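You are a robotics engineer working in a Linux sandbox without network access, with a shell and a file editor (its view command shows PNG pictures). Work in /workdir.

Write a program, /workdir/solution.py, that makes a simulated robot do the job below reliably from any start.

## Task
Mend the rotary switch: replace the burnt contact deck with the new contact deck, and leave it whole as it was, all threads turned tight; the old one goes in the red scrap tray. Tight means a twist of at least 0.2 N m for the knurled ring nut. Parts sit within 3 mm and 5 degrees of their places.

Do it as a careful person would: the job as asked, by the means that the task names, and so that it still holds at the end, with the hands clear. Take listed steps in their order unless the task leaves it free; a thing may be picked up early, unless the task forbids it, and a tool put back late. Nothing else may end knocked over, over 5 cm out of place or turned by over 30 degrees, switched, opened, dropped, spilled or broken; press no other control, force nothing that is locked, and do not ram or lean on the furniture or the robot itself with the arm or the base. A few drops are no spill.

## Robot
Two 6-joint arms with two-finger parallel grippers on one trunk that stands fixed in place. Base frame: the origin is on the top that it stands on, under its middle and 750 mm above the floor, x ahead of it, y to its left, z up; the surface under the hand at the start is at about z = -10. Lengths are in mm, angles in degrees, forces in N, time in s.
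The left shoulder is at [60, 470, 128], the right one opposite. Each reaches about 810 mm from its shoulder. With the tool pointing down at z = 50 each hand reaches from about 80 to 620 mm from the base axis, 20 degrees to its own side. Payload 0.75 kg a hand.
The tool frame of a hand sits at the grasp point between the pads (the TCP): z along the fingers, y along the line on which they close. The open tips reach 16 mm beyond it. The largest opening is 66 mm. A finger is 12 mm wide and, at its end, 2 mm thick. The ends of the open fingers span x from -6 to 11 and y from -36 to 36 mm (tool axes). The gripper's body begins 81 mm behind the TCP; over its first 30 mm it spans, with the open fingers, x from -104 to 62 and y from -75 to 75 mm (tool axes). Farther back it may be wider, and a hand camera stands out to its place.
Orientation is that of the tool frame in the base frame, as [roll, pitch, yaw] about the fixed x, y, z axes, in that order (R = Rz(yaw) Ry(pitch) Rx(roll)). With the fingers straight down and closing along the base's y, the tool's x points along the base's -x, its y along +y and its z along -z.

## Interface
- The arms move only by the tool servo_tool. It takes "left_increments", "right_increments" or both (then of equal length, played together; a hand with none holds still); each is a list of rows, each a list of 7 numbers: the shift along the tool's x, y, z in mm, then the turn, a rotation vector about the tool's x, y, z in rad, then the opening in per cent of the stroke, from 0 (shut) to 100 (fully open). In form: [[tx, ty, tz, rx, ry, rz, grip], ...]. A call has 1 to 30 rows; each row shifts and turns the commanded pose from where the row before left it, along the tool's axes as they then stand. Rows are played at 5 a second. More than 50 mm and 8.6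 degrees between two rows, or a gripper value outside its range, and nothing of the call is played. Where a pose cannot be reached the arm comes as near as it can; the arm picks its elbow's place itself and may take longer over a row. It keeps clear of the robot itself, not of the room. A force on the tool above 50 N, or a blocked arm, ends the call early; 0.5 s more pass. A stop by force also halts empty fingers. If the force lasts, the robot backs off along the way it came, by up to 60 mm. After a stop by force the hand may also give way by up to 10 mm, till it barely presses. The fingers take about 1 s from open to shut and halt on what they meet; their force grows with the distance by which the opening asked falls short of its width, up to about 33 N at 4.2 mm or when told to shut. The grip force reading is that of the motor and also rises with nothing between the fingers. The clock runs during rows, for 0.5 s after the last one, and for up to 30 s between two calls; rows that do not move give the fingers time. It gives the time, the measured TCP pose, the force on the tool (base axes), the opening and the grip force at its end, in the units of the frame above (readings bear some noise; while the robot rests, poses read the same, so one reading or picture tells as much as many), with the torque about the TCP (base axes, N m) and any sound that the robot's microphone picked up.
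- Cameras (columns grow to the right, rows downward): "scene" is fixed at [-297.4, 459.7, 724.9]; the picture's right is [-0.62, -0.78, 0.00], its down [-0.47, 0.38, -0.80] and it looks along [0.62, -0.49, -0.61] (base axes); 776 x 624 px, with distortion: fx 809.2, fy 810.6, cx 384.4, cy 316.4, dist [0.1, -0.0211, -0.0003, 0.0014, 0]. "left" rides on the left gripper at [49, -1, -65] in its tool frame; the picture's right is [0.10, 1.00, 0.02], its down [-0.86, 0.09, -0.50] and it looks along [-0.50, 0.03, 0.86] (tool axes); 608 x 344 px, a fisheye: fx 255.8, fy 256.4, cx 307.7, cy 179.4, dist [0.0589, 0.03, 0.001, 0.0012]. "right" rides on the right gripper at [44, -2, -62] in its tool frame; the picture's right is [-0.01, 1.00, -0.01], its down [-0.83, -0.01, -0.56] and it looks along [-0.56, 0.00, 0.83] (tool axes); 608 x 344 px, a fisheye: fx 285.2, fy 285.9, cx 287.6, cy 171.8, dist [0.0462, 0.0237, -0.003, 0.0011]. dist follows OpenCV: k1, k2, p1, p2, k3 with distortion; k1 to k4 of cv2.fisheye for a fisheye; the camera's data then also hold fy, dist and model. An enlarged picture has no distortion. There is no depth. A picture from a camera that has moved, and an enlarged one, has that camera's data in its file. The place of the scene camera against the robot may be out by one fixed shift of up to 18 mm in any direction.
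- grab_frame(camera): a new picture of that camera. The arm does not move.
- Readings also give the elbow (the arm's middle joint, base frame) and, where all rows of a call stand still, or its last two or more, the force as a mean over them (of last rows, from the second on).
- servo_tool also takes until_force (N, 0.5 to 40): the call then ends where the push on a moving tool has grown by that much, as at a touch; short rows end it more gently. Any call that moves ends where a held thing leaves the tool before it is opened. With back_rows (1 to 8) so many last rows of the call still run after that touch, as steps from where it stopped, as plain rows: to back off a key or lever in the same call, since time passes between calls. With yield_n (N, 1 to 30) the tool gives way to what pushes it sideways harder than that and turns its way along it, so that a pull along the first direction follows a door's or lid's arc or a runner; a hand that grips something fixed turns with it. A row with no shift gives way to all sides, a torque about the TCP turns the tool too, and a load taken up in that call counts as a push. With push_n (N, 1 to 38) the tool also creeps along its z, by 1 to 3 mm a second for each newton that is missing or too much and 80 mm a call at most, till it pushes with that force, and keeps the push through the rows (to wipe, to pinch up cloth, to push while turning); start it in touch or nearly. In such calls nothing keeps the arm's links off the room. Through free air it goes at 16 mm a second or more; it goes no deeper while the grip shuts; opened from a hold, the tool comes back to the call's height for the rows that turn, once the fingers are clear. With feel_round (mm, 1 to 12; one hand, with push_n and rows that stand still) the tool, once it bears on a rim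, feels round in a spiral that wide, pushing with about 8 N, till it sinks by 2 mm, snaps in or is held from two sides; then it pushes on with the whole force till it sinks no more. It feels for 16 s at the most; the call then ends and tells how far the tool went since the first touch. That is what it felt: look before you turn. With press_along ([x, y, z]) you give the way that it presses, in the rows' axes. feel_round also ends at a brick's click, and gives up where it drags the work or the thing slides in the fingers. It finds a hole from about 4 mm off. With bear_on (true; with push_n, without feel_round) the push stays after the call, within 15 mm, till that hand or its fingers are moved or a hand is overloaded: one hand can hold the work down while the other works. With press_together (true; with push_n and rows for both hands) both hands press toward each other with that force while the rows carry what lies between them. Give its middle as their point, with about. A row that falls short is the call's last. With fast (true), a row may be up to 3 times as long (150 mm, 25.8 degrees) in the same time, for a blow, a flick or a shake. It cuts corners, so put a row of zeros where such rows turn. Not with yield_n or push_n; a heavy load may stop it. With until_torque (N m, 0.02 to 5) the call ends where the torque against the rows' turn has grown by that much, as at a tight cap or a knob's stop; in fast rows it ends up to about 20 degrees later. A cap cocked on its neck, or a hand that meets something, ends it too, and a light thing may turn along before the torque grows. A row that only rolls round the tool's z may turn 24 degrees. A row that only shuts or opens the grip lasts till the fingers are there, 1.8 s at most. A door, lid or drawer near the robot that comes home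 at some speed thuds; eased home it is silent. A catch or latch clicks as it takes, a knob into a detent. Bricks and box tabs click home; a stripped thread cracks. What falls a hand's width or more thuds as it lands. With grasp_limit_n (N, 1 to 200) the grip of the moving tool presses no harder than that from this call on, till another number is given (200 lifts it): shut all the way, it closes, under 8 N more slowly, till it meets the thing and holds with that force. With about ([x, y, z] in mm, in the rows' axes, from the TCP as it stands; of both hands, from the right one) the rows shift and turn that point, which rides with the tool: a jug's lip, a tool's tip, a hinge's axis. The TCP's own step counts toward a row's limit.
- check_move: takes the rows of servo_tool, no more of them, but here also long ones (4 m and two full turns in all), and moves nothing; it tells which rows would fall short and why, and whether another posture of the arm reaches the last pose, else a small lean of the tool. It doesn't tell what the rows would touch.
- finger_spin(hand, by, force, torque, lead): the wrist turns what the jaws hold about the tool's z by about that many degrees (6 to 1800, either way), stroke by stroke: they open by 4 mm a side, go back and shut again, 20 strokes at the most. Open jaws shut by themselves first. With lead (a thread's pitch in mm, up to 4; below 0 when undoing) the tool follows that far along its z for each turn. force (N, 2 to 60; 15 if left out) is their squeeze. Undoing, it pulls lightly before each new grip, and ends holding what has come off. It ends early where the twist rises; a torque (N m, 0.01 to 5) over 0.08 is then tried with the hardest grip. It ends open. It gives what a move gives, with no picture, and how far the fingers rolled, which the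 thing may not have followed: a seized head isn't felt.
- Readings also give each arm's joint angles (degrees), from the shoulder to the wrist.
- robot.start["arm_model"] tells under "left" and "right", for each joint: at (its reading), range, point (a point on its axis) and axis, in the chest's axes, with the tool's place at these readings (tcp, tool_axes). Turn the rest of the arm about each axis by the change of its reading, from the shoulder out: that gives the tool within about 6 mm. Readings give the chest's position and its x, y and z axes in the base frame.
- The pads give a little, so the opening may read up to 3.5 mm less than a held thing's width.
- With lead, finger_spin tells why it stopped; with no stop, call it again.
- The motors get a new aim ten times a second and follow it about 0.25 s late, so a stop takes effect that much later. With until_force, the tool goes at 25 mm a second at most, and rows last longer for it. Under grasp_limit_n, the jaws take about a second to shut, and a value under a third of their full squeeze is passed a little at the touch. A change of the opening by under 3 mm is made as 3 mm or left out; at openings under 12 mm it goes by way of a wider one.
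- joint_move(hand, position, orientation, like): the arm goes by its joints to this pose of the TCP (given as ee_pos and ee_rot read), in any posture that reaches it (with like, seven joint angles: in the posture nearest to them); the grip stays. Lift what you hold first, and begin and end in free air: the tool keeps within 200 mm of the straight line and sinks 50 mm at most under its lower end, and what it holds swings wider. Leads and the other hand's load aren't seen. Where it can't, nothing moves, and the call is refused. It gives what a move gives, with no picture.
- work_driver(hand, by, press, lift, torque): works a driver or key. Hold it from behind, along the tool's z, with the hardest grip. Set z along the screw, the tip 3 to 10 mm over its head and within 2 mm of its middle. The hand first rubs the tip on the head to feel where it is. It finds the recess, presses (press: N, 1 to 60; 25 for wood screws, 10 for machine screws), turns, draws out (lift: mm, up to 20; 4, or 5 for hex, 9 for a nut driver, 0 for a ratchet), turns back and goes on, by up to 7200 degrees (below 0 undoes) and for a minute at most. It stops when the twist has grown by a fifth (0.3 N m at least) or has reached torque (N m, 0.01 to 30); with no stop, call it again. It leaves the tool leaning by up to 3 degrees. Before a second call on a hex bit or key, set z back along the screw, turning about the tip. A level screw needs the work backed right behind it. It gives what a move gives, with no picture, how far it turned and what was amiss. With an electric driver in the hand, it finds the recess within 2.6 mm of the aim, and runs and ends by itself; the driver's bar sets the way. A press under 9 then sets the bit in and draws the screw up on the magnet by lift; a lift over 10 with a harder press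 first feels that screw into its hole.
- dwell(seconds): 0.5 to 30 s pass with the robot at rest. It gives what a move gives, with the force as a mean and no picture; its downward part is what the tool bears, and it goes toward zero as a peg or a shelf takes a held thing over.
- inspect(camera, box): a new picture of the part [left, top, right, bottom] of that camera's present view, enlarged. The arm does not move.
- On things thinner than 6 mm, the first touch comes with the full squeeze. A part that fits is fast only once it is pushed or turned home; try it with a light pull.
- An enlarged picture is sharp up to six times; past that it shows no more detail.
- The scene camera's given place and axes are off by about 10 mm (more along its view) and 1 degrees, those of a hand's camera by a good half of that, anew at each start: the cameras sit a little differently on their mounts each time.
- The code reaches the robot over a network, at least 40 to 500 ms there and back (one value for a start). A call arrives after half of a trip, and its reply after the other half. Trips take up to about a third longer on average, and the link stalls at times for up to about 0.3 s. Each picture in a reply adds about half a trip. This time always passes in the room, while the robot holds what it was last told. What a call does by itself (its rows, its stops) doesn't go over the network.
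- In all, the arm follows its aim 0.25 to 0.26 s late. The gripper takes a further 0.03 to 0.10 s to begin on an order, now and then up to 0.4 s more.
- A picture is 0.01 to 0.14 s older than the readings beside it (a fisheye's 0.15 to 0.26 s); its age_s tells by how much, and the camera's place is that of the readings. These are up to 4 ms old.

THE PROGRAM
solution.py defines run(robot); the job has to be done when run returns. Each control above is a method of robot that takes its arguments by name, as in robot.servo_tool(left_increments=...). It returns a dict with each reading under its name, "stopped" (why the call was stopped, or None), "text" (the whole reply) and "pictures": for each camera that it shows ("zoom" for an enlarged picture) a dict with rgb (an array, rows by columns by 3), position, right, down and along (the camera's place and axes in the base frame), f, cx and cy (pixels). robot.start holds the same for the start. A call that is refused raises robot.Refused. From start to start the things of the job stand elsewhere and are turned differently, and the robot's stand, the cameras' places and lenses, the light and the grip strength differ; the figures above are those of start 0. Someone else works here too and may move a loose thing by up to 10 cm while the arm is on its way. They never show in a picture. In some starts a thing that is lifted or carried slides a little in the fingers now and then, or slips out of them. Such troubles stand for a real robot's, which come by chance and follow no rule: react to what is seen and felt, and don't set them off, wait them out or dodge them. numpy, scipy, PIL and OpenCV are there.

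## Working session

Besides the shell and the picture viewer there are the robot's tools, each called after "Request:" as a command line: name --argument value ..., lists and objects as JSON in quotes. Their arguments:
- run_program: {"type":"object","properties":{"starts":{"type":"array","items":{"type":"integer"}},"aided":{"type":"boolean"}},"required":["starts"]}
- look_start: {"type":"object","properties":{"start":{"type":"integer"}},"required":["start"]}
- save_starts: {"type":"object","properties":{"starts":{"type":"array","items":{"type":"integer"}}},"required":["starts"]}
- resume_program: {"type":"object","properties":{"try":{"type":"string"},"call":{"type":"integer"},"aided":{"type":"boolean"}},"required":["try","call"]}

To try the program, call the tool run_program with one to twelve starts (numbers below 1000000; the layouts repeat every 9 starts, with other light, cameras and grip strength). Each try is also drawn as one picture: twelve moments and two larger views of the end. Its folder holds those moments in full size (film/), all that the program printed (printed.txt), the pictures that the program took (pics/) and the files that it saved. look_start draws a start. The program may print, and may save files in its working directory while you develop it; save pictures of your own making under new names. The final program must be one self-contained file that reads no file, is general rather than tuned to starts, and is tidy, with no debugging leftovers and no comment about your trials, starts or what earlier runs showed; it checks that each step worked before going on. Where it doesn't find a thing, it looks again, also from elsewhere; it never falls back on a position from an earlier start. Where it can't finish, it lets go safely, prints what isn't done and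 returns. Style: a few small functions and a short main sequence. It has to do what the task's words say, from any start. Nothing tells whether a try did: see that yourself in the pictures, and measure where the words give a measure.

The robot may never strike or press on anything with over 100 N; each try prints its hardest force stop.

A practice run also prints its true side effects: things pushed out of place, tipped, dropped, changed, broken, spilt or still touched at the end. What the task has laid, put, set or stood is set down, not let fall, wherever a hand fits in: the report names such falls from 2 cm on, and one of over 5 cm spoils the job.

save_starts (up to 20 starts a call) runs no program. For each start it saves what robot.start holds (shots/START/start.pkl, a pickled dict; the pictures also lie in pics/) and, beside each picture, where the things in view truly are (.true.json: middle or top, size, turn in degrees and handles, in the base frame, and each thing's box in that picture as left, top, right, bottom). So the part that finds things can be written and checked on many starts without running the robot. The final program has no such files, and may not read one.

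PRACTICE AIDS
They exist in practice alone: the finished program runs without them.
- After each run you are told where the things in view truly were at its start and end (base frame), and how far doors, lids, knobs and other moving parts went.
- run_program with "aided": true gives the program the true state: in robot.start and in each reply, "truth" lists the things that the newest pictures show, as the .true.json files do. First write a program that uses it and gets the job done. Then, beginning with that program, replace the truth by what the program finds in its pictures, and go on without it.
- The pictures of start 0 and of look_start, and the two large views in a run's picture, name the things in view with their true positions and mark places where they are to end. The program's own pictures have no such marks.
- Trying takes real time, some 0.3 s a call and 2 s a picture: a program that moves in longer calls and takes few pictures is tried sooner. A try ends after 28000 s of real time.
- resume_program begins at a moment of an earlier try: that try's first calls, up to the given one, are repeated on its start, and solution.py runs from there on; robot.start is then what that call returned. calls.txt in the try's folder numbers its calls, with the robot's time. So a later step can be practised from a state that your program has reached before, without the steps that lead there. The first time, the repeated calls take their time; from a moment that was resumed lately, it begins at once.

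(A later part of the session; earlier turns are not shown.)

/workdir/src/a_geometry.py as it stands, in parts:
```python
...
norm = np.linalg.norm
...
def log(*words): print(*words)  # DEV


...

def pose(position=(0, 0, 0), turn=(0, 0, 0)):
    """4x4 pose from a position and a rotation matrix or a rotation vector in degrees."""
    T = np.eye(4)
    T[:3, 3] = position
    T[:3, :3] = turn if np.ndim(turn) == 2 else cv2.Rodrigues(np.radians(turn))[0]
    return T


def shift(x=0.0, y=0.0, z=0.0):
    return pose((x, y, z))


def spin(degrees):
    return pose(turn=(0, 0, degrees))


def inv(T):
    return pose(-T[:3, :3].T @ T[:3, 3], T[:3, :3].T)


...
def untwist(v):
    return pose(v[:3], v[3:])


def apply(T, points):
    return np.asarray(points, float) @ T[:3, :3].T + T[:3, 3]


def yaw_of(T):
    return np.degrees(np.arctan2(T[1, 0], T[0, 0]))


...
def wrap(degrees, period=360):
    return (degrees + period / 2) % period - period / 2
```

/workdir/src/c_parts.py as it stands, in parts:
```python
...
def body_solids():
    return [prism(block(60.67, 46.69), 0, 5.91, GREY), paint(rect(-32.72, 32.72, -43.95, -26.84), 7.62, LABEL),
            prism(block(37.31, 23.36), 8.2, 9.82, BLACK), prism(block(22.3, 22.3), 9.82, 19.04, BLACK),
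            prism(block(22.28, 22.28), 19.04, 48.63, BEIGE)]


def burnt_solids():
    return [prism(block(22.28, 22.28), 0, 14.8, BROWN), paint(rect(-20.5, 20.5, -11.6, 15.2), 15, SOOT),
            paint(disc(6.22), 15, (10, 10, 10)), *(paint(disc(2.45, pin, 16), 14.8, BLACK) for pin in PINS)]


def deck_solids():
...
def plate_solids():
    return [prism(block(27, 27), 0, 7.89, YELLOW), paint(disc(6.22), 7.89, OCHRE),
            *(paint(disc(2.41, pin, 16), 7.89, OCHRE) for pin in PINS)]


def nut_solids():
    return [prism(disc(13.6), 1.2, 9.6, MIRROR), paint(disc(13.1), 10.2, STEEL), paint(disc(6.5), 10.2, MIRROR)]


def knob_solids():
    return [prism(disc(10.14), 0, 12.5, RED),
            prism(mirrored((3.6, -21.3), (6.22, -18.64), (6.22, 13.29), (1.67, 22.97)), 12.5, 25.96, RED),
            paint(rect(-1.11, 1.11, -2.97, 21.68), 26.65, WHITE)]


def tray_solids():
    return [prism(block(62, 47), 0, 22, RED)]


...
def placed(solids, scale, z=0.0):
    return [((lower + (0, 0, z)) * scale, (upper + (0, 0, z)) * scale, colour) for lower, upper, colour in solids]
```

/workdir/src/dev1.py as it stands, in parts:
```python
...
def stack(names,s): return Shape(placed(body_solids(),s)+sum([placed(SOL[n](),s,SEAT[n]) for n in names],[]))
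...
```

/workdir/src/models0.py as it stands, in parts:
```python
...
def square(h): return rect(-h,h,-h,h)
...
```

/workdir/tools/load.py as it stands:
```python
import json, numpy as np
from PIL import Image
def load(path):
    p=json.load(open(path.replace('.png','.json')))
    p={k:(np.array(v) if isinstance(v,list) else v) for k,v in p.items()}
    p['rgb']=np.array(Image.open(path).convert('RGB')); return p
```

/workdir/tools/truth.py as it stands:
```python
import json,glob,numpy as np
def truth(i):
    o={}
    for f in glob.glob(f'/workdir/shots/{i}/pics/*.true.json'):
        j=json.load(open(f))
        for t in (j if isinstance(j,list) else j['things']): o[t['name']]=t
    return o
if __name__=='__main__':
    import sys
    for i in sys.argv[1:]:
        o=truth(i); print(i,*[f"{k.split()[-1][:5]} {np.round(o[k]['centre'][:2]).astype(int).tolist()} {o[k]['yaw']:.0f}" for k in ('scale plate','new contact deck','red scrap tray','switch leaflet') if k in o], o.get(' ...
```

View /tmp/o.png

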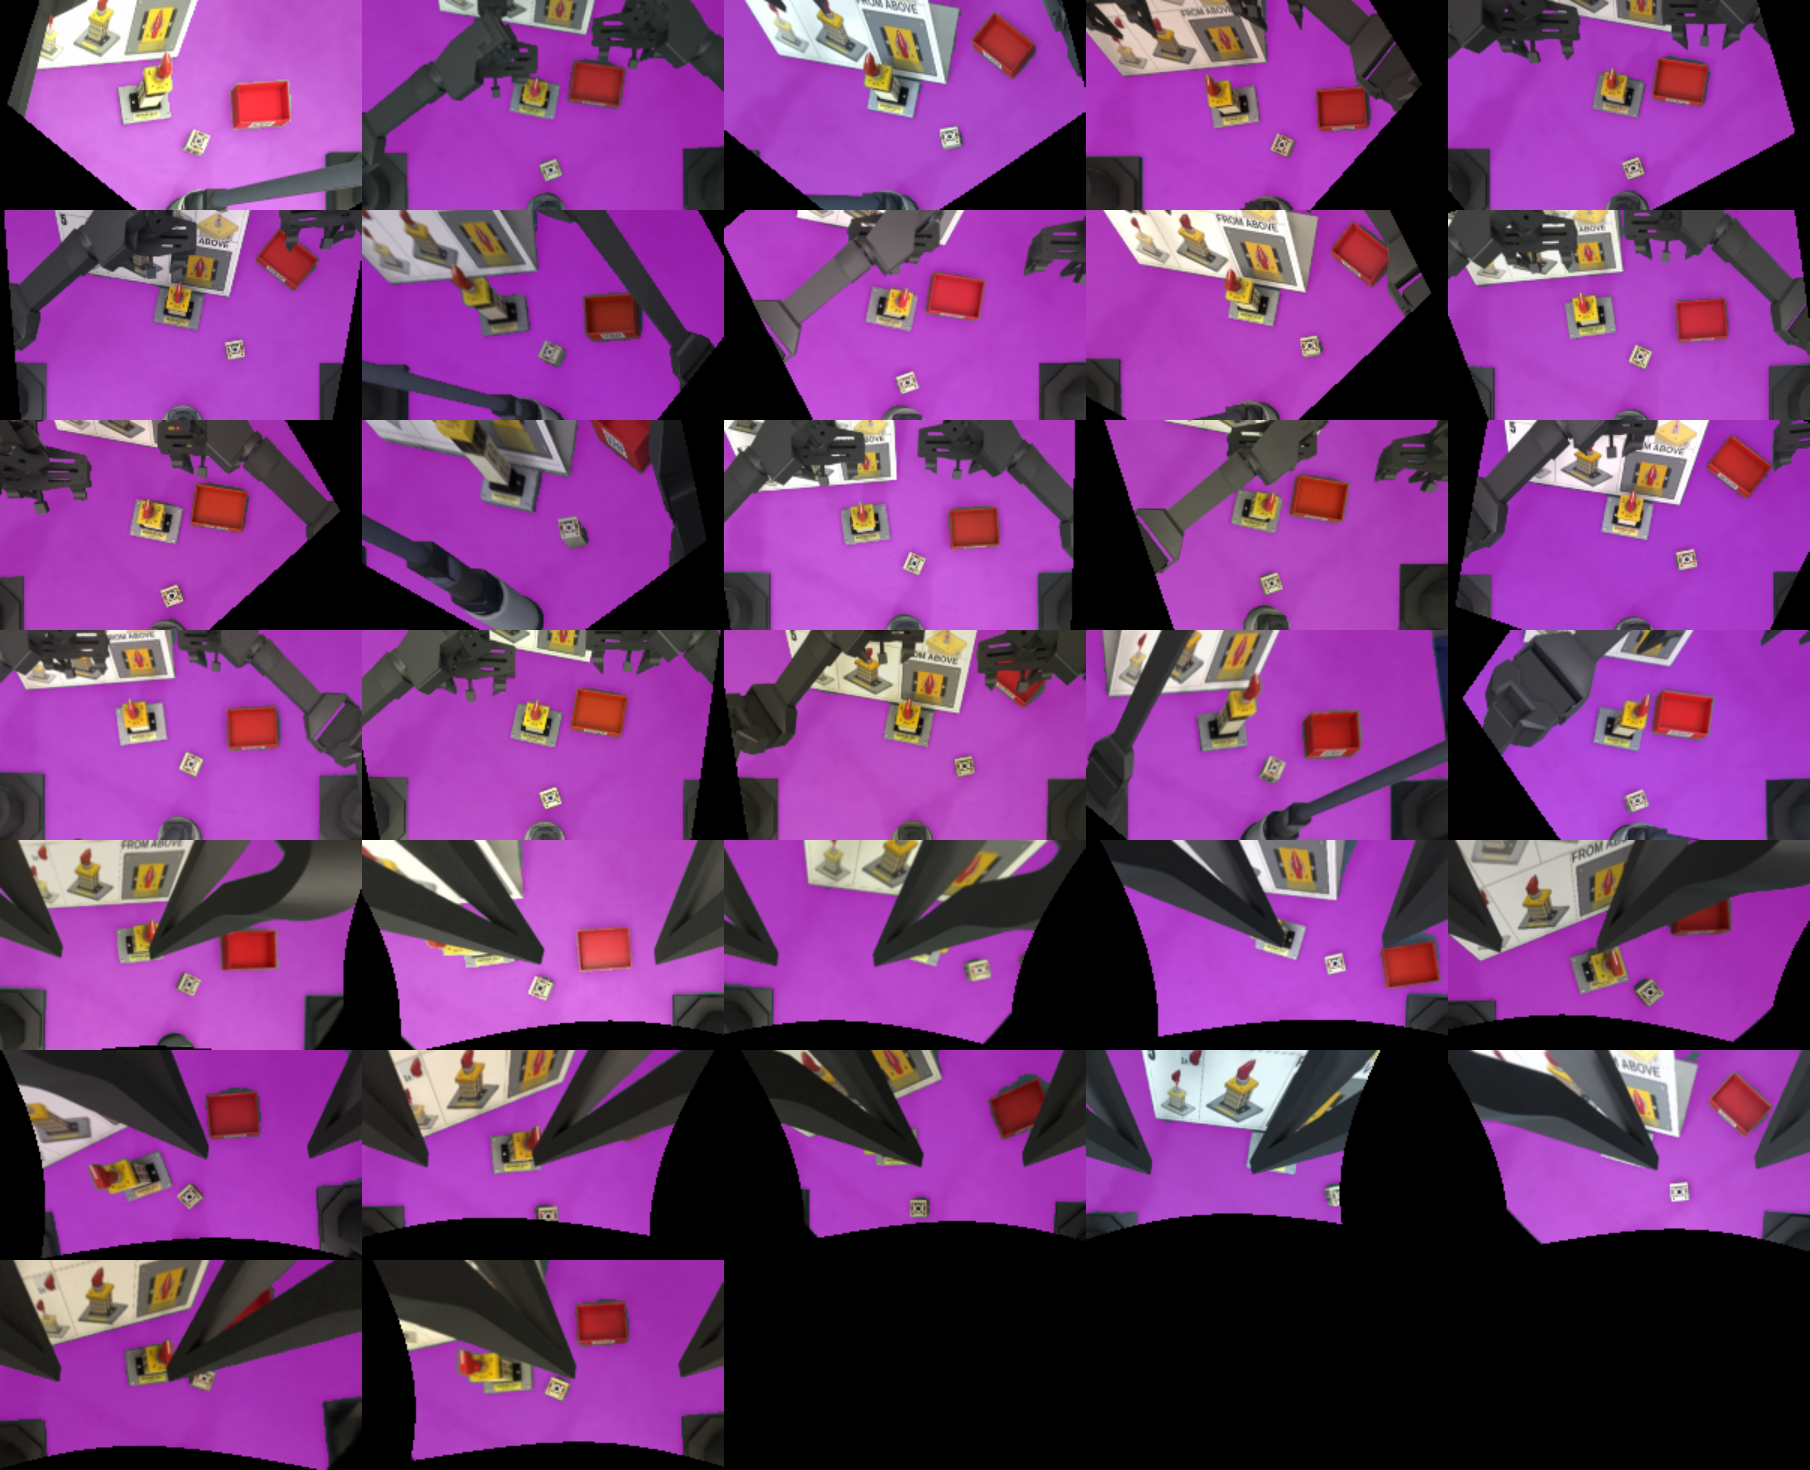

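```bash
cd /workdir && mkdir -p old/v2 && cp src/*.py tools/ba.py old/v2/ && cat > src/b_vision.py <<'E'
from a_geometry import *


# ---------------------------------------------------------------- pictures and shape fitting

class Picture:
    """A picture with its camera's lens and place, the table's colour in it, and the fingers that cover part of it."""

    def __init__(self, data, place=None, backdrop=None, fingers=()):
        self.soft = cv2.GaussianBlur(np.asarray(data["rgb"], np.float32), (0, 0), 0.8)
        self.size = np.array(self.soft.shape[1::-1])
        self.focal = np.array([data["f"], data.get("fy", data["f"])], float)
        self.centre = np.array([data["cx"], data["cy"]], float)
        self.lens, self.dist = data.get("model"), data.get("dist")
        axes = Rotation.from_matrix(np.transpose([data["right"], data["down"], data["along"]])).as_matrix()
        self.place = pose(data["position"], axes) if place is None else place
        self.backdrop, self.fingers = backdrop, fingers

    def bend(self, r):
        k = self.dist
        if self.lens == "fisheye":
            t = np.arctan(r)
            return t * (1 + k[0] * t ** 2 + k[1] * t ** 4 + k[2] * t ** 6 + k[3] * t ** 8)
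        return r if k is None else r * (1 + k[0] * np.minimum(r, 1.2) ** 2 + k[1] * np.minimum(r, 1.2) ** 4)

    def project(self, points):
        points = apply(inv(self.place), points)
        flat = points[..., :2] / np.maximum(points[..., 2:], 2.0)
        r = norm(flat, axis=-1, keepdims=True) + 1e-9
        return flat * self.bend(r) / r * self.focal + self.centre

    def ray(self, pixel):
        flat = (pixel - self.centre) / self.focal
        r, radii = norm(flat) + 1e-9, np.tan(np.linspace(0, 1.45, 2000))
        way = np.r_[flat * np.interp(r, self.bend(radii), radii) / r, 1]
        return self.place[:3, :3] @ way / norm(way)

    def shows(self, pixels):
        return ((pixels > 4) & (pixels < self.size - 5)).all(axis=-1)

    def sample(self, pixels):
        x, y = np.moveaxis(pixels.astype(np.float32), -1, 0)
        return cv2.remap(self.soft, x.copy(), y.copy(), cv2.INTER_LINEAR, borderMode=cv2.BORDER_REPLICATE)


class Shape:
    """Convex solids (lower ring, upper ring, colour), listed from the bottom up; NaN is a colour that can't be told."""

    def __init__(self, solids):
        corners, edges, self.faces, colours = [], [], [], []
        for lower, upper, colour in solids:
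            n, first, top = len(upper), len(corners), len(self.faces)
            flat = np.allclose(lower, upper)
            corners += [*upper, *lower]
            self.faces.append(np.arange(first, first + n))
            if not flat:
                self.faces.append(np.arange(first + n, first + 2 * n)[::-1])
            for i in range(n):
                a, b, side = first + i, first + (i + 1) % n, top + 2 + i
                edges.append((a, b, top, top if flat else side, 0))
                if not flat:
                    self.faces.append(np.array([a, a + n, b + n, b]))
                    edges += [(a + n, b + n, top + 1, side, 0), (a, a + n, side, top + 2 + (i - 1) % n, n > 12)]
            colours += [colour] * (len(self.faces) - top)
        self.corners, self.edges = np.array(corners, float), np.array(edges)
        spread = self.corners[[[f[0], f[len(f) // 3], f[2 * len(f) // 3]] for f in self.faces]]
        normals = np.cross(spread[:, 1] - spread[:, 0], spread[:, 2] - spread[:, 0])
        self.normals, self.anchors = normals / (norm(normals, axis=1, keepdims=True) + 1e-12), spread[:, 0]
        self.colours = np.array(colours, float)
        self.middle = (self.corners.min(axis=0) + self.corners.max(axis=0)) / 2
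        self.radius = norm((self.corners - self.middle)[:, :2], axis=1).max()

    def facing(self, picture, T):
        return ((apply(inv(T), picture.place[:3, 3]) - self.anchors) * self.normals).sum(axis=1) > 0

    def shaded(self, T):
        return self.colours * (0.68 + 0.32 * np.abs(self.normals @ T[2, :3]))[:, None]


def draw(picture, scene, zoom=1.0):
    """Paint (shape, pose) pairs in order: a face number per pixel, each face's colour, each shape's first number."""
    numbers = np.zeros(np.round(picture.size[::-1] * zoom).astype(int), np.int32)
    palette, firsts = [picture.backdrop[None]], [1]
    for shape, T in [*scene, *picture.fingers]:
        pixels = (picture.project(apply(T, shape.corners)) + 0.5) * zoom - 0.5
        pixels = np.round(np.clip(pixels, -2e4, 2e4) * 16).astype(np.int32)
        for face in np.flatnonzero(shape.facing(picture, T)):
            cv2.fillConvexPoly(numbers, pixels[shape.faces[face]], int(firsts[-1] + face), shift=4)
        palette.append(shape.shaded(T))
        firsts.append(firsts[-1] + len(shape.faces))
    return numbers, np.concatenate(palette).astype(np.float32), firsts


def edge_points(shape, edges, along):
    return shape.corners[edges[:, 0]] * (1 - along) + shape.corners[edges[:, 1]] * along


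def visible_edges(picture, shape, T, below=(), above=(), spacing=4.0):
    """Points on the edges that should show: their edge, place along it, pixel, normal and colour step."""
    numbers, palette, firsts = draw(picture, [*below, (shape, T), *above])
    first, end = firsts[len(below):len(below) + 2]
    front = shape.facing(picture, T)
    sides = front[shape.edges[:, 2]].astype(int) + front[shape.edges[:, 3]]
    edges = shape.edges[(sides == 1) | ((sides == 2) & (shape.edges[:, 4] == 0))]
    corners = picture.project(apply(T, shape.corners))
    run = corners[edges[:, 1]] - corners[edges[:, 0]]
    marks = np.floor(np.cumsum(np.minimum(norm(run, axis=1), 600) / spacing)).astype(int)
    counts = np.diff(marks, prepend=0)
    owner = np.repeat(np.arange(len(edges)), counts)
    along = ((np.arange(len(owner)) - (marks - counts)[owner] + 0.5) / counts[owner])[:, None]
    edges, run = edges[owner], run[owner]
    pixels = picture.project(apply(T, edge_points(shape, edges, along)))
    normals = run[:, ::-1] * (1, -1) / (norm(run, axis=1, keepdims=True) + 1e-9)

    def look_up(image, where):
        x, y = np.clip(np.round(where), 0, picture.size - 1).astype(int).T
        return image[y, x]

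    ahead, behind = look_up(numbers, pixels + 2 * normals), look_up(numbers, pixels - 2 * normals)
    step = palette[ahead] - palette[behind]
    own = ((edges[:, 2:4] + first == ahead[:, None]) | (edges[:, 2:4] + first == behind[:, None])).any(axis=1)
    covered = look_up(cv2.dilate((numbers >= end).astype(np.uint8), np.ones((11, 11))), pixels) > 0
    keep = own & picture.shows(pixels) & ~covered & (ahead != behind) & ~(norm(step, axis=1) < 22)
    return edges[keep], along[keep], pixels[keep], normals[keep], step[keep]


def seek_steps(picture, pixels, normals, steps, reach):
    """How far along each normal the expected colour step lies, and how clearly (0 to 1) it shows."""
    offsets = np.arange(-reach - 2, reach + 3.0)
    line = pixels[:, None] + offsets[:, None] * normals[:, None]
    tangent = (normals[:, ::-1] * (1, -1))[:, None]
    profile = sum(picture.sample(line + k * tangent) for k in (-1.3, 0, 1.3)) / 3
    slope = profile[:, 2:] - profile[:, :-2]
    size = norm(steps, axis=1)
    match = (slope * steps[:, None]).sum(axis=2) / size[:, None]
    match *= np.abs(match) / (norm(slope, axis=2) + 1e-6)
    match, size = np.where(np.isnan(match), norm(slope, axis=2), match), np.nan_to_num(size, nan=120)
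    left, mid, right = match[:, :-2], match[:, 1:-1], match[:, 2:]
    clear = np.clip(mid / (0.2 * size[:, None] + 6), 0, 1.5) * ((mid >= left) & (mid > right) & (mid > 5))
    best = np.argmax(clear * np.exp(-0.7 * (offsets[2:-2] / reach) ** 2), axis=1)
    left, mid, right, clear = (a[np.arange(len(best)), best] for a in (left, mid, right, clear))
    fine = np.clip(0.5 * (left - right) / np.minimum(left - 2 * mid + right, -1e-6), -0.5, 0.5)
    return offsets[2:-2][best] + fine, np.minimum(clear, 1)


def fit(picture, shape, T, doubt, below=(), above=(), reaches=(12, 7, 4, 3)):
    """Refine a shape's pose T (doubt in mm and degrees); gives the share of its edges found, and the pose."""
    start, total, share = T, np.zeros(6), 0.0
    stiffness = np.diag(1 / np.square(doubt))
    for reach in reaches:
        edges, along, pixels, normals, steps = visible_edges(picture, shape, T, below, above)
        if len(edges) < 20:
            return 0.0, T
        offset, clear = seek_steps(picture, pixels, normals, steps, reach)
        points = edge_points(shape, edges, along)

        def misfit(v):
            return ((picture.project(apply(start @ untwist(v), points)) - pixels) * normals).sum(axis=1) - offset

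        slopes = (np.array([misfit(total + 0.01 * axis) for axis in np.eye(6)]) - misfit(total)).T / 0.01
        for width in np.geomspace(reach, max(reach / 5, 0.6), 6):
            error = misfit(total)
            weighted = slopes.T * (0.3 * clear / (1 + (error / width) ** 2) ** 2 / max(width, 1) ** 2)
            total -= np.linalg.solve(weighted @ slopes + stiffness, weighted @ error + stiffness @ total)
        T = start @ untwist(total)
        share = np.mean((np.abs(misfit(total)) < 1.3) & (clear > 0.3))
    return share, T


def slide(picture, shape, T, reach):
    """Slide the drawn shape over the picture, level and up to reach mm; gives the best match and its pose."""
    middle, eye = apply(T, shape.middle), picture.place[:3, 3]
    span = np.ptp(picture.project(apply(T, shape.corners)), axis=0).max()
    zoom = 1 / np.clip(np.round(span / 60), 1, 6)
    numbers, palette, firsts = draw(picture, [(shape, T)], zoom)
    mask = cv2.dilate(((numbers > 0) & (numbers < firsts[1])).astype(np.uint8), np.ones((7, 7))) & (numbers < firsts[1])
    x, y, w, h = cv2.boundingRect(mask)
    if mask.sum() < 60:
        return -1.0, T
    pad = int(reach / norm(middle - eye) * picture.focal[0] * zoom * 1.2) + 1
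    small = cv2.resize(picture.soft, numbers.shape[::-1], interpolation=cv2.INTER_AREA) - palette[0]
    area = np.pad(small, ((pad, pad), (pad, pad), (0, 0)))[y:y + h + 2 * pad, x:x + w + 2 * pad]
    mask = mask[y:y + h, x:x + w].astype(np.float32)
    palette = np.where(np.isnan(palette), 0.7 * palette[0], palette)
    pattern = cv2.GaussianBlur(palette[numbers[y:y + h, x:x + w]], (0, 0), 0.8)
    pattern = (pattern - pattern[mask > 0].mean(axis=0)) * mask[..., None]

    def sums(image, kernel):
        return cv2.matchTemplate(np.ascontiguousarray(image), kernel, cv2.TM_CCORR)

    spread = sums((area ** 2).sum(axis=2), mask) - sum(sums(area[..., c], mask) ** 2 for c in range(3)) / mask.sum()
    match = sums(area, pattern) / np.sqrt(np.maximum(spread, 0) + 100 * mask.sum()) / (norm(pattern) + 1e-6)
    _, best, _, where = cv2.minMaxLoc(match)
    ray = picture.ray(picture.project(middle) + (np.array(where) - pad) / zoom)
    return best, pose(eye + ray * (middle - eye)[2] / min(ray[2], -0.1) - middle) @ T


def best(tries):
    """Of (score, pose) pairs, the one that scores highest."""
    return max(tries, key=lambda pair: pair[0], default=(0.0, None))
E
sed -i 's/_, best, _, where = cv2/_, peak, _, where = cv2/; s/return best, pose(eye/return peak, pose(eye/' src/b_vision.py
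cat > src/e_search.py <<'E'
from c_parts import *


# ---------------------------------------------------------------- searching the table

CELL = 4.0
GRID = np.stack(np.meshgrid(np.arange(20, 580, CELL), np.arange(-520, 521, CELL), 0.0, indexing="ij"), axis=-1)[:, :, 0]


def bare_table(picture):
    """The cells of GRID in which the picture shows the bare table. Notes the table's colour in the picture."""
    pixels = picture.project(GRID)
    colours = picture.sample(pixels)
    light = np.log(colours + 8).mean(axis=-1)
    hue = np.log(colours + 8) - light[..., None]
    near = picture.shows(pixels) & (light > 3.8) & (np.abs(GRID).max(axis=-1) < 330)
    bare = picture.shows(pixels) & (norm(hue - np.median(hue[near], axis=0), axis=-1) < 0.11)
    bare &= np.abs(light - np.median(light[near])) < 0.5
    picture.backdrop = np.median(colours[bare], axis=0)
    return bare


def blobs(bare, radius, count=10):
    """Spots where something of about this radius covers the table."""
    inner, outer = (cv2.GaussianBlur(bare.astype(np.float32), (0, 0), k * radius / CELL) for k in (0.4, 1.0))
    strength = outer - inner
    peaks = (strength == cv2.dilate(strength, np.ones((9, 9)))) & (strength > 0.05)
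    return GRID[peaks][np.argsort(-strength[peaks])[:count]]


def match_near(picture, shape, guesses, reach, doubt=(10, 10, 4, 1, 1, 15)):
    """Slide and fit a shape from each guessed pose; gives the best score, up to 1, and its pose."""
    slid = sorted((slide(picture, shape, T, reach) for T in guesses), key=lambda pair: -pair[0])
    fits = [fit(picture, shape, slide(picture, shape, T, 8)[1], doubt) for _, T in slid[:8]]
    return best(((share + slide(picture, shape, T, 1)[0]) / 2, T) for share, T in fits)


def hunt(picture, shape):
    """Search the whole picture for a shape that stands on the table."""
    spots = blobs(bare_table(picture), shape.radius)
    return match_near(picture, shape, [pose(spot) @ spin(yaw) for spot in spots for yaw in range(0, 360, 20)], shape.radius)
E
cat > tools/ov.py <<'E'
import sys; sys.path[:0]=['/workdir/src','/workdir/tools']
from e_search import *
from load import load
import pickle,glob,time
np.set_printoptions(precision=2,suppress=True,linewidth=200)
def overlay(pic,items,k=1):
    im=cv2.resize(pic.soft.astype(np.uint8),None,fx=k,fy=k,interpolation=cv2.INTER_CUBIC)
    for i,(sh,T) in enumerate(items):
        e,al,px,n,st=visible_edges(pic,sh,T,items[:i],items[i+1:])
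        if not len(e): continue
        o,c=seek_steps(pic,px,n,st,3)
        for p,oo,cc in zip(px,o,c):
            cv2.circle(im,tuple(np.round(((p+.5)*k-.5)*16).astype(int).tolist()),14,(0,255,0) if abs(oo)<1.3 and cc>.3 else (255,0,255),-1,shift=4)
    return im
def sheet(ims,cols,path,w=None):
    if w: ims=[cv2.resize(i,(w,int(i.shape[0]*w/i.shape[1])),interpolation=cv2.INTER_AREA) for i in ims]
    H=max(i.shape[0] for i in ims); W=max(i.shape[1] for i in ims)
    out=np.zeros((H*((len(ims)+cols-1)//cols),W*cols,3),np.uint8)
    for k,i in enumerate(ims): out[k//cols*H:k//cols*H+i.shape[0],k%cols*W:k%cols*W+i.shape[1]]=i
    cv2.imwrite(path,out[...,::-1])
E
cat > tools/t_hunt.py <<'E'
from ov import *
from truth import truth
from multiprocessing import Pool
cv2.setNumThreads(1)
s=1.03
sw=Shape(placed(body_solids(),s)+placed(burnt_solids(),s,48.63)+placed(plate_solids(),s,63.6)+placed(nut_solids(),s,71.5)+placed(knob_solids(),s,82.82))
def one(i):
    pic=Picture(load(f'/workdir/shots/{i}/pics/000_scene.png')); pic.place=shift(z=6)@pic.place; o=truth(i); out=f'{i:3d}'
    for n,sh,per in (('scale plate',sw,360),('new contact deck',Shape(placed(deck_solids(),s)),180),('red scrap tray',Shape(placed(tray_solids(),s)),180)):
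        t=time.time(); q,T=hunt(pic,sh); e=norm(T[:2,3]-o[n]['centre'][:2])
        out+=f" | {q:.2f} e{e:4.0f} y{wrap(yaw_of(T)-o[n]['yaw'],per):4.0f} {time.time()-t:.1f}s"+(' !!' if e>40 else '')
    return out
if __name__=='__main__':
    for o in Pool(2).imap(one,range(58)): print(o)
E
cd tools && OMP_NUM_THREADS=1 python t_hunt.py
```

```text
  0 | 0.77 e   5 y  -0 1.8s | 0.70 e  10 y  -0 2.6s | 0.76 e  14 y  -0 1.7s
  1 | 0.78 e  24 y  -1 1.6s | 0.85 e  26 y  -1 2.6s | 0.78 e  29 y  -0 1.5s
  2 | 0.84 e  17 y  -0 2.6s | 0.77 e  19 y   1 2.2s | 0.93 e  19 y  -0 2.2s
  3 | 0.78 e  10 y   1 3.5s | 0.90 e  12 y   1 2.3s | 0.69 e  14 y   2 3.3s
  4 | 0.76 e  12 y   1 2.0s | 0.88 e  12 y  -0 2.4s | 0.57 e  16 y  -3 1.7s
  5 | 0.52 e 102 y  93 1.8s !! | 0.56 e  86 y   4 2.4s !! | 0.64 e 148 y   4 1.8s !!
  6 | 0.74 e  20 y  -0 1.4s | 0.86 e  13 y   0 2.5s | 0.72 e  11 y  -1 1.3s
  7 | 0.81 e  34 y   1 1.5s | 0.91 e  28 y   0 2.0s | 0.70 e  40 y  -0 1.5s !!
  8 | 0.78 e   5 y   1 2.3s | 0.84 e   5 y   0 2.4s | 0.69 e   4 y   0 2.5s
  9 | 0.81 e  23 y   0 1.8s | 0.88 e  21 y   1 2.4s | 0.67 e  20 y  -0 1.5s
 10 | 0.70 e  22 y  -1 1.7s | 0.81 e  20 y  -1 2.0s | 0.78 e  18 y   0 1.5s
 11 | 0.87 e  13 y   1 2.2s | 0.79 e  10 y   4 1.7s | 0.83 e  12 y   1 2.1s
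 12 | 0.83 e  18 y   0 1.6s | 0.88 e  13 y   0 2.0s | 0.61 e  17 y   0 1.8s
 13 | 0.70 e  15 y  -0 1.6s | 0.87 e  14 y  -0 1.9s | 0.60 e  13 y   0 1.5s
 14 | 0.79 e  23 y   0 1.5s | 0.88 e  24 y  -0 1.9s | 0.68 e  25 y  -0 1.5s
 15 | 0.73 e   6 y   0 1.6s | 0.87 e   6 y   1 2.1s | 0.66 e   7 y  -1 1.4s
 16 | 0.85 e  33 y   1 1.6s | 0.89 e  32 y   1 2.0s | 0.72 e  39 y   1 1.5s
 17 | 0.90 e  11 y   0 1.5s | 0.92 e  10 y  -0 2.4s | 0.68 e  13 y   0 1.3s
 18 | 0.66 e   9 y  -0 1.5s | 0.79 e   8 y   0 1.8s | 0.70 e   8 y  -1 1.6s
 19 | 0.82 e   8 y   0 1.6s | 0.80 e   8 y   0 2.3s | 0.82 e   9 y   0 1.6s
 20 | 0.83 e   4 y  -1 1.8s | 0.81 e   8 y  -2 1.8s | 0.76 e  11 y  -0 1.6s
 21 | 0.83 e  14 y   0 1.9s | 0.80 e  12 y  -1 2.5s | 0.68 e  13 y  -0 1.5s
 22 | 0.73 e  17 y   0 2.4s | 0.79 e  22 y   1 2.3s | 0.80 e  22 y   1 2.4s
 23 | 0.85 e  13 y   0 1.5s | 0.78 e  15 y   0 2.7s | 0.53 e 728 y  68 1.4s !!
 24 | 0.74 e  27 y  -0 1.6s | 0.86 e  21 y   0 2.7s | 0.62 e  20 y   0 1.5s
 25 | 0.85 e  12 y   0 1.5s | 0.90 e  14 y   0 2.7s | 0.66 e  14 y  -2 1.4s
 26 | 0.84 e  41 y   2 3.0s !! | 0.70 e  41 y  89 2.2s !! | 0.77 e  49 y   0 2.9s !!
 27 | 0.87 e  11 y   0 1.6s | 0.86 e  11 y   1 2.6s | 0.71 e  10 y  -0 1.4s
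 28 | 0.83 e  10 y   0 1.6s | 0.86 e  10 y  -0 3.0s | 0.81 e  12 y   0 1.4s
 29 | 0.83 e  14 y   0 3.4s | 0.87 e  12 y  -1 2.6s | 0.75 e  13 y  -0 2.4s
 30 | 0.84 e  39 y   1 1.6s | 0.90 e  35 y   1 2.5s | 0.62 e  29 y   0 1.5s
 31 | 0.76 e  12 y  -0 1.6s | 0.88 e  12 y  -1 2.6s | 0.64 e  13 y  -0 1.5s
 32 | 0.73 e  43 y 180 2.1s !! | 0.80 e  38 y  -2 2.3s | 0.69 e  50 y   1 2.1s !!
 33 | 0.57 e 109 y   3 1.6s !! | 0.69 e  79 y   0 2.7s !! | 0.46 e 108 y  -1 1.5s !!
 34 | 0.80 e  41 y   0 1.7s !! | 0.87 e  37 y  -0 2.6s | 0.53 e  36 y   3 1.5s
 35 | 0.76 e  54 y   0 2.0s !! | 0.72 e  51 y  -4 2.3s !! | 0.77 e  68 y  -1 1.9s !!
 36 | 0.85 e   1 y  -0 1.8s | 0.78 e   1 y   0 2.6s | 0.68 e   2 y  -0 1.6s
 37 | 0.83 e  23 y   1 2.2s | 0.81 e  21 y  -1 2.5s | 0.79 e  22 y   1 1.9s
 38 | 0.85 e  23 y  -0 2.9s | 0.83 e  25 y  -1 2.2s | 0.80 e  24 y   1 2.6s
 39 | 0.77 e  30 y   0 1.9s | 0.85 e  28 y  -1 2.5s | 0.79 e  28 y  -1 1.7s
 40 | 0.73 e   8 y  -1 1.5s | 0.81 e   9 y  -1 2.4s | 0.65 e 360 y -89 1.4s !!
 41 | 0.81 e   9 y  -0 1.5s | 0.86 e  11 y  -1 2.7s | 0.72 e   7 y  -0 1.5s
 42 | 0.85 e   9 y   1 1.6s | 0.89 e  14 y   1 2.7s | 0.67 e  18 y   0 1.5s
 43 | 0.71 e  12 y   1 1.7s | 0.83 e  15 y   0 2.7s | 0.70 e 329 y -74 1.4s !!
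 44 | 0.87 e  11 y   0 2.2s | 0.78 e  11 y  -1 2.5s | 0.42 e 265 y   1 1.6s !!
 45 | 0.81 e  26 y  -1 2.3s | 0.80 e  24 y  -1 2.5s | 0.75 e  24 y  -1 1.8s
 46 | 0.75 e  47 y  -1 3.2s !! | 0.70 e  51 y  -3 2.3s !! | 0.76 e  56 y  -0 3.7s !!
 47 | 0.84 e   8 y   1 2.0s | 0.87 e  10 y   0 3.1s | 0.73 e  12 y   1 1.7s
 48 | 0.83 e  20 y  -0 1.5s | 0.86 e  15 y  -1 3.1s | 0.61 e  18 y  -0 1.4s
 49 | 0.64 e  36 y  -1 1.7s | 0.63 e  32 y  -2 2.7s | 0.64 e  36 y  -0 1.5s
 50 | 0.83 e   7 y  -0 1.5s | 0.87 e   6 y  -1 2.4s | 0.55 e 743 y  67 1.4s !!
 51 | 0.68 e  25 y   1 1.8s | 0.84 e  23 y   0 2.6s | 0.41 e 733 y -52 1.4s !!
 52 | 0.86 e  30 y  -0 2.3s | 0.78 e  27 y  -1 2.3s | 0.74 e  31 y  -1 1.9s
 53 | 0.81 e  94 y   0 3.0s !! | 0.65 e  96 y   9 2.2s !! | 0.69 e 120 y   1 2.8s !!
 54 | 0.78 e  16 y 179 2.1s | 0.72 e  19 y   0 2.2s | 0.73 e  25 y  -0 2.2s
 55 | 0.84 e  31 y   0 1.7s | 0.83 e  29 y  -0 2.8s | 0.84 e  33 y   0 1.8s
 56 | 0.86 e  30 y   0 3.1s | 0.86 e  29 y  -1 2.3s | 0.74 e  30 y  -0 2.5s
 57 | 0.85 e   7 y   1 2.1s | 0.84 e   5 y   1 2.5s | 0.78 e   9 y   1 1.9s
```

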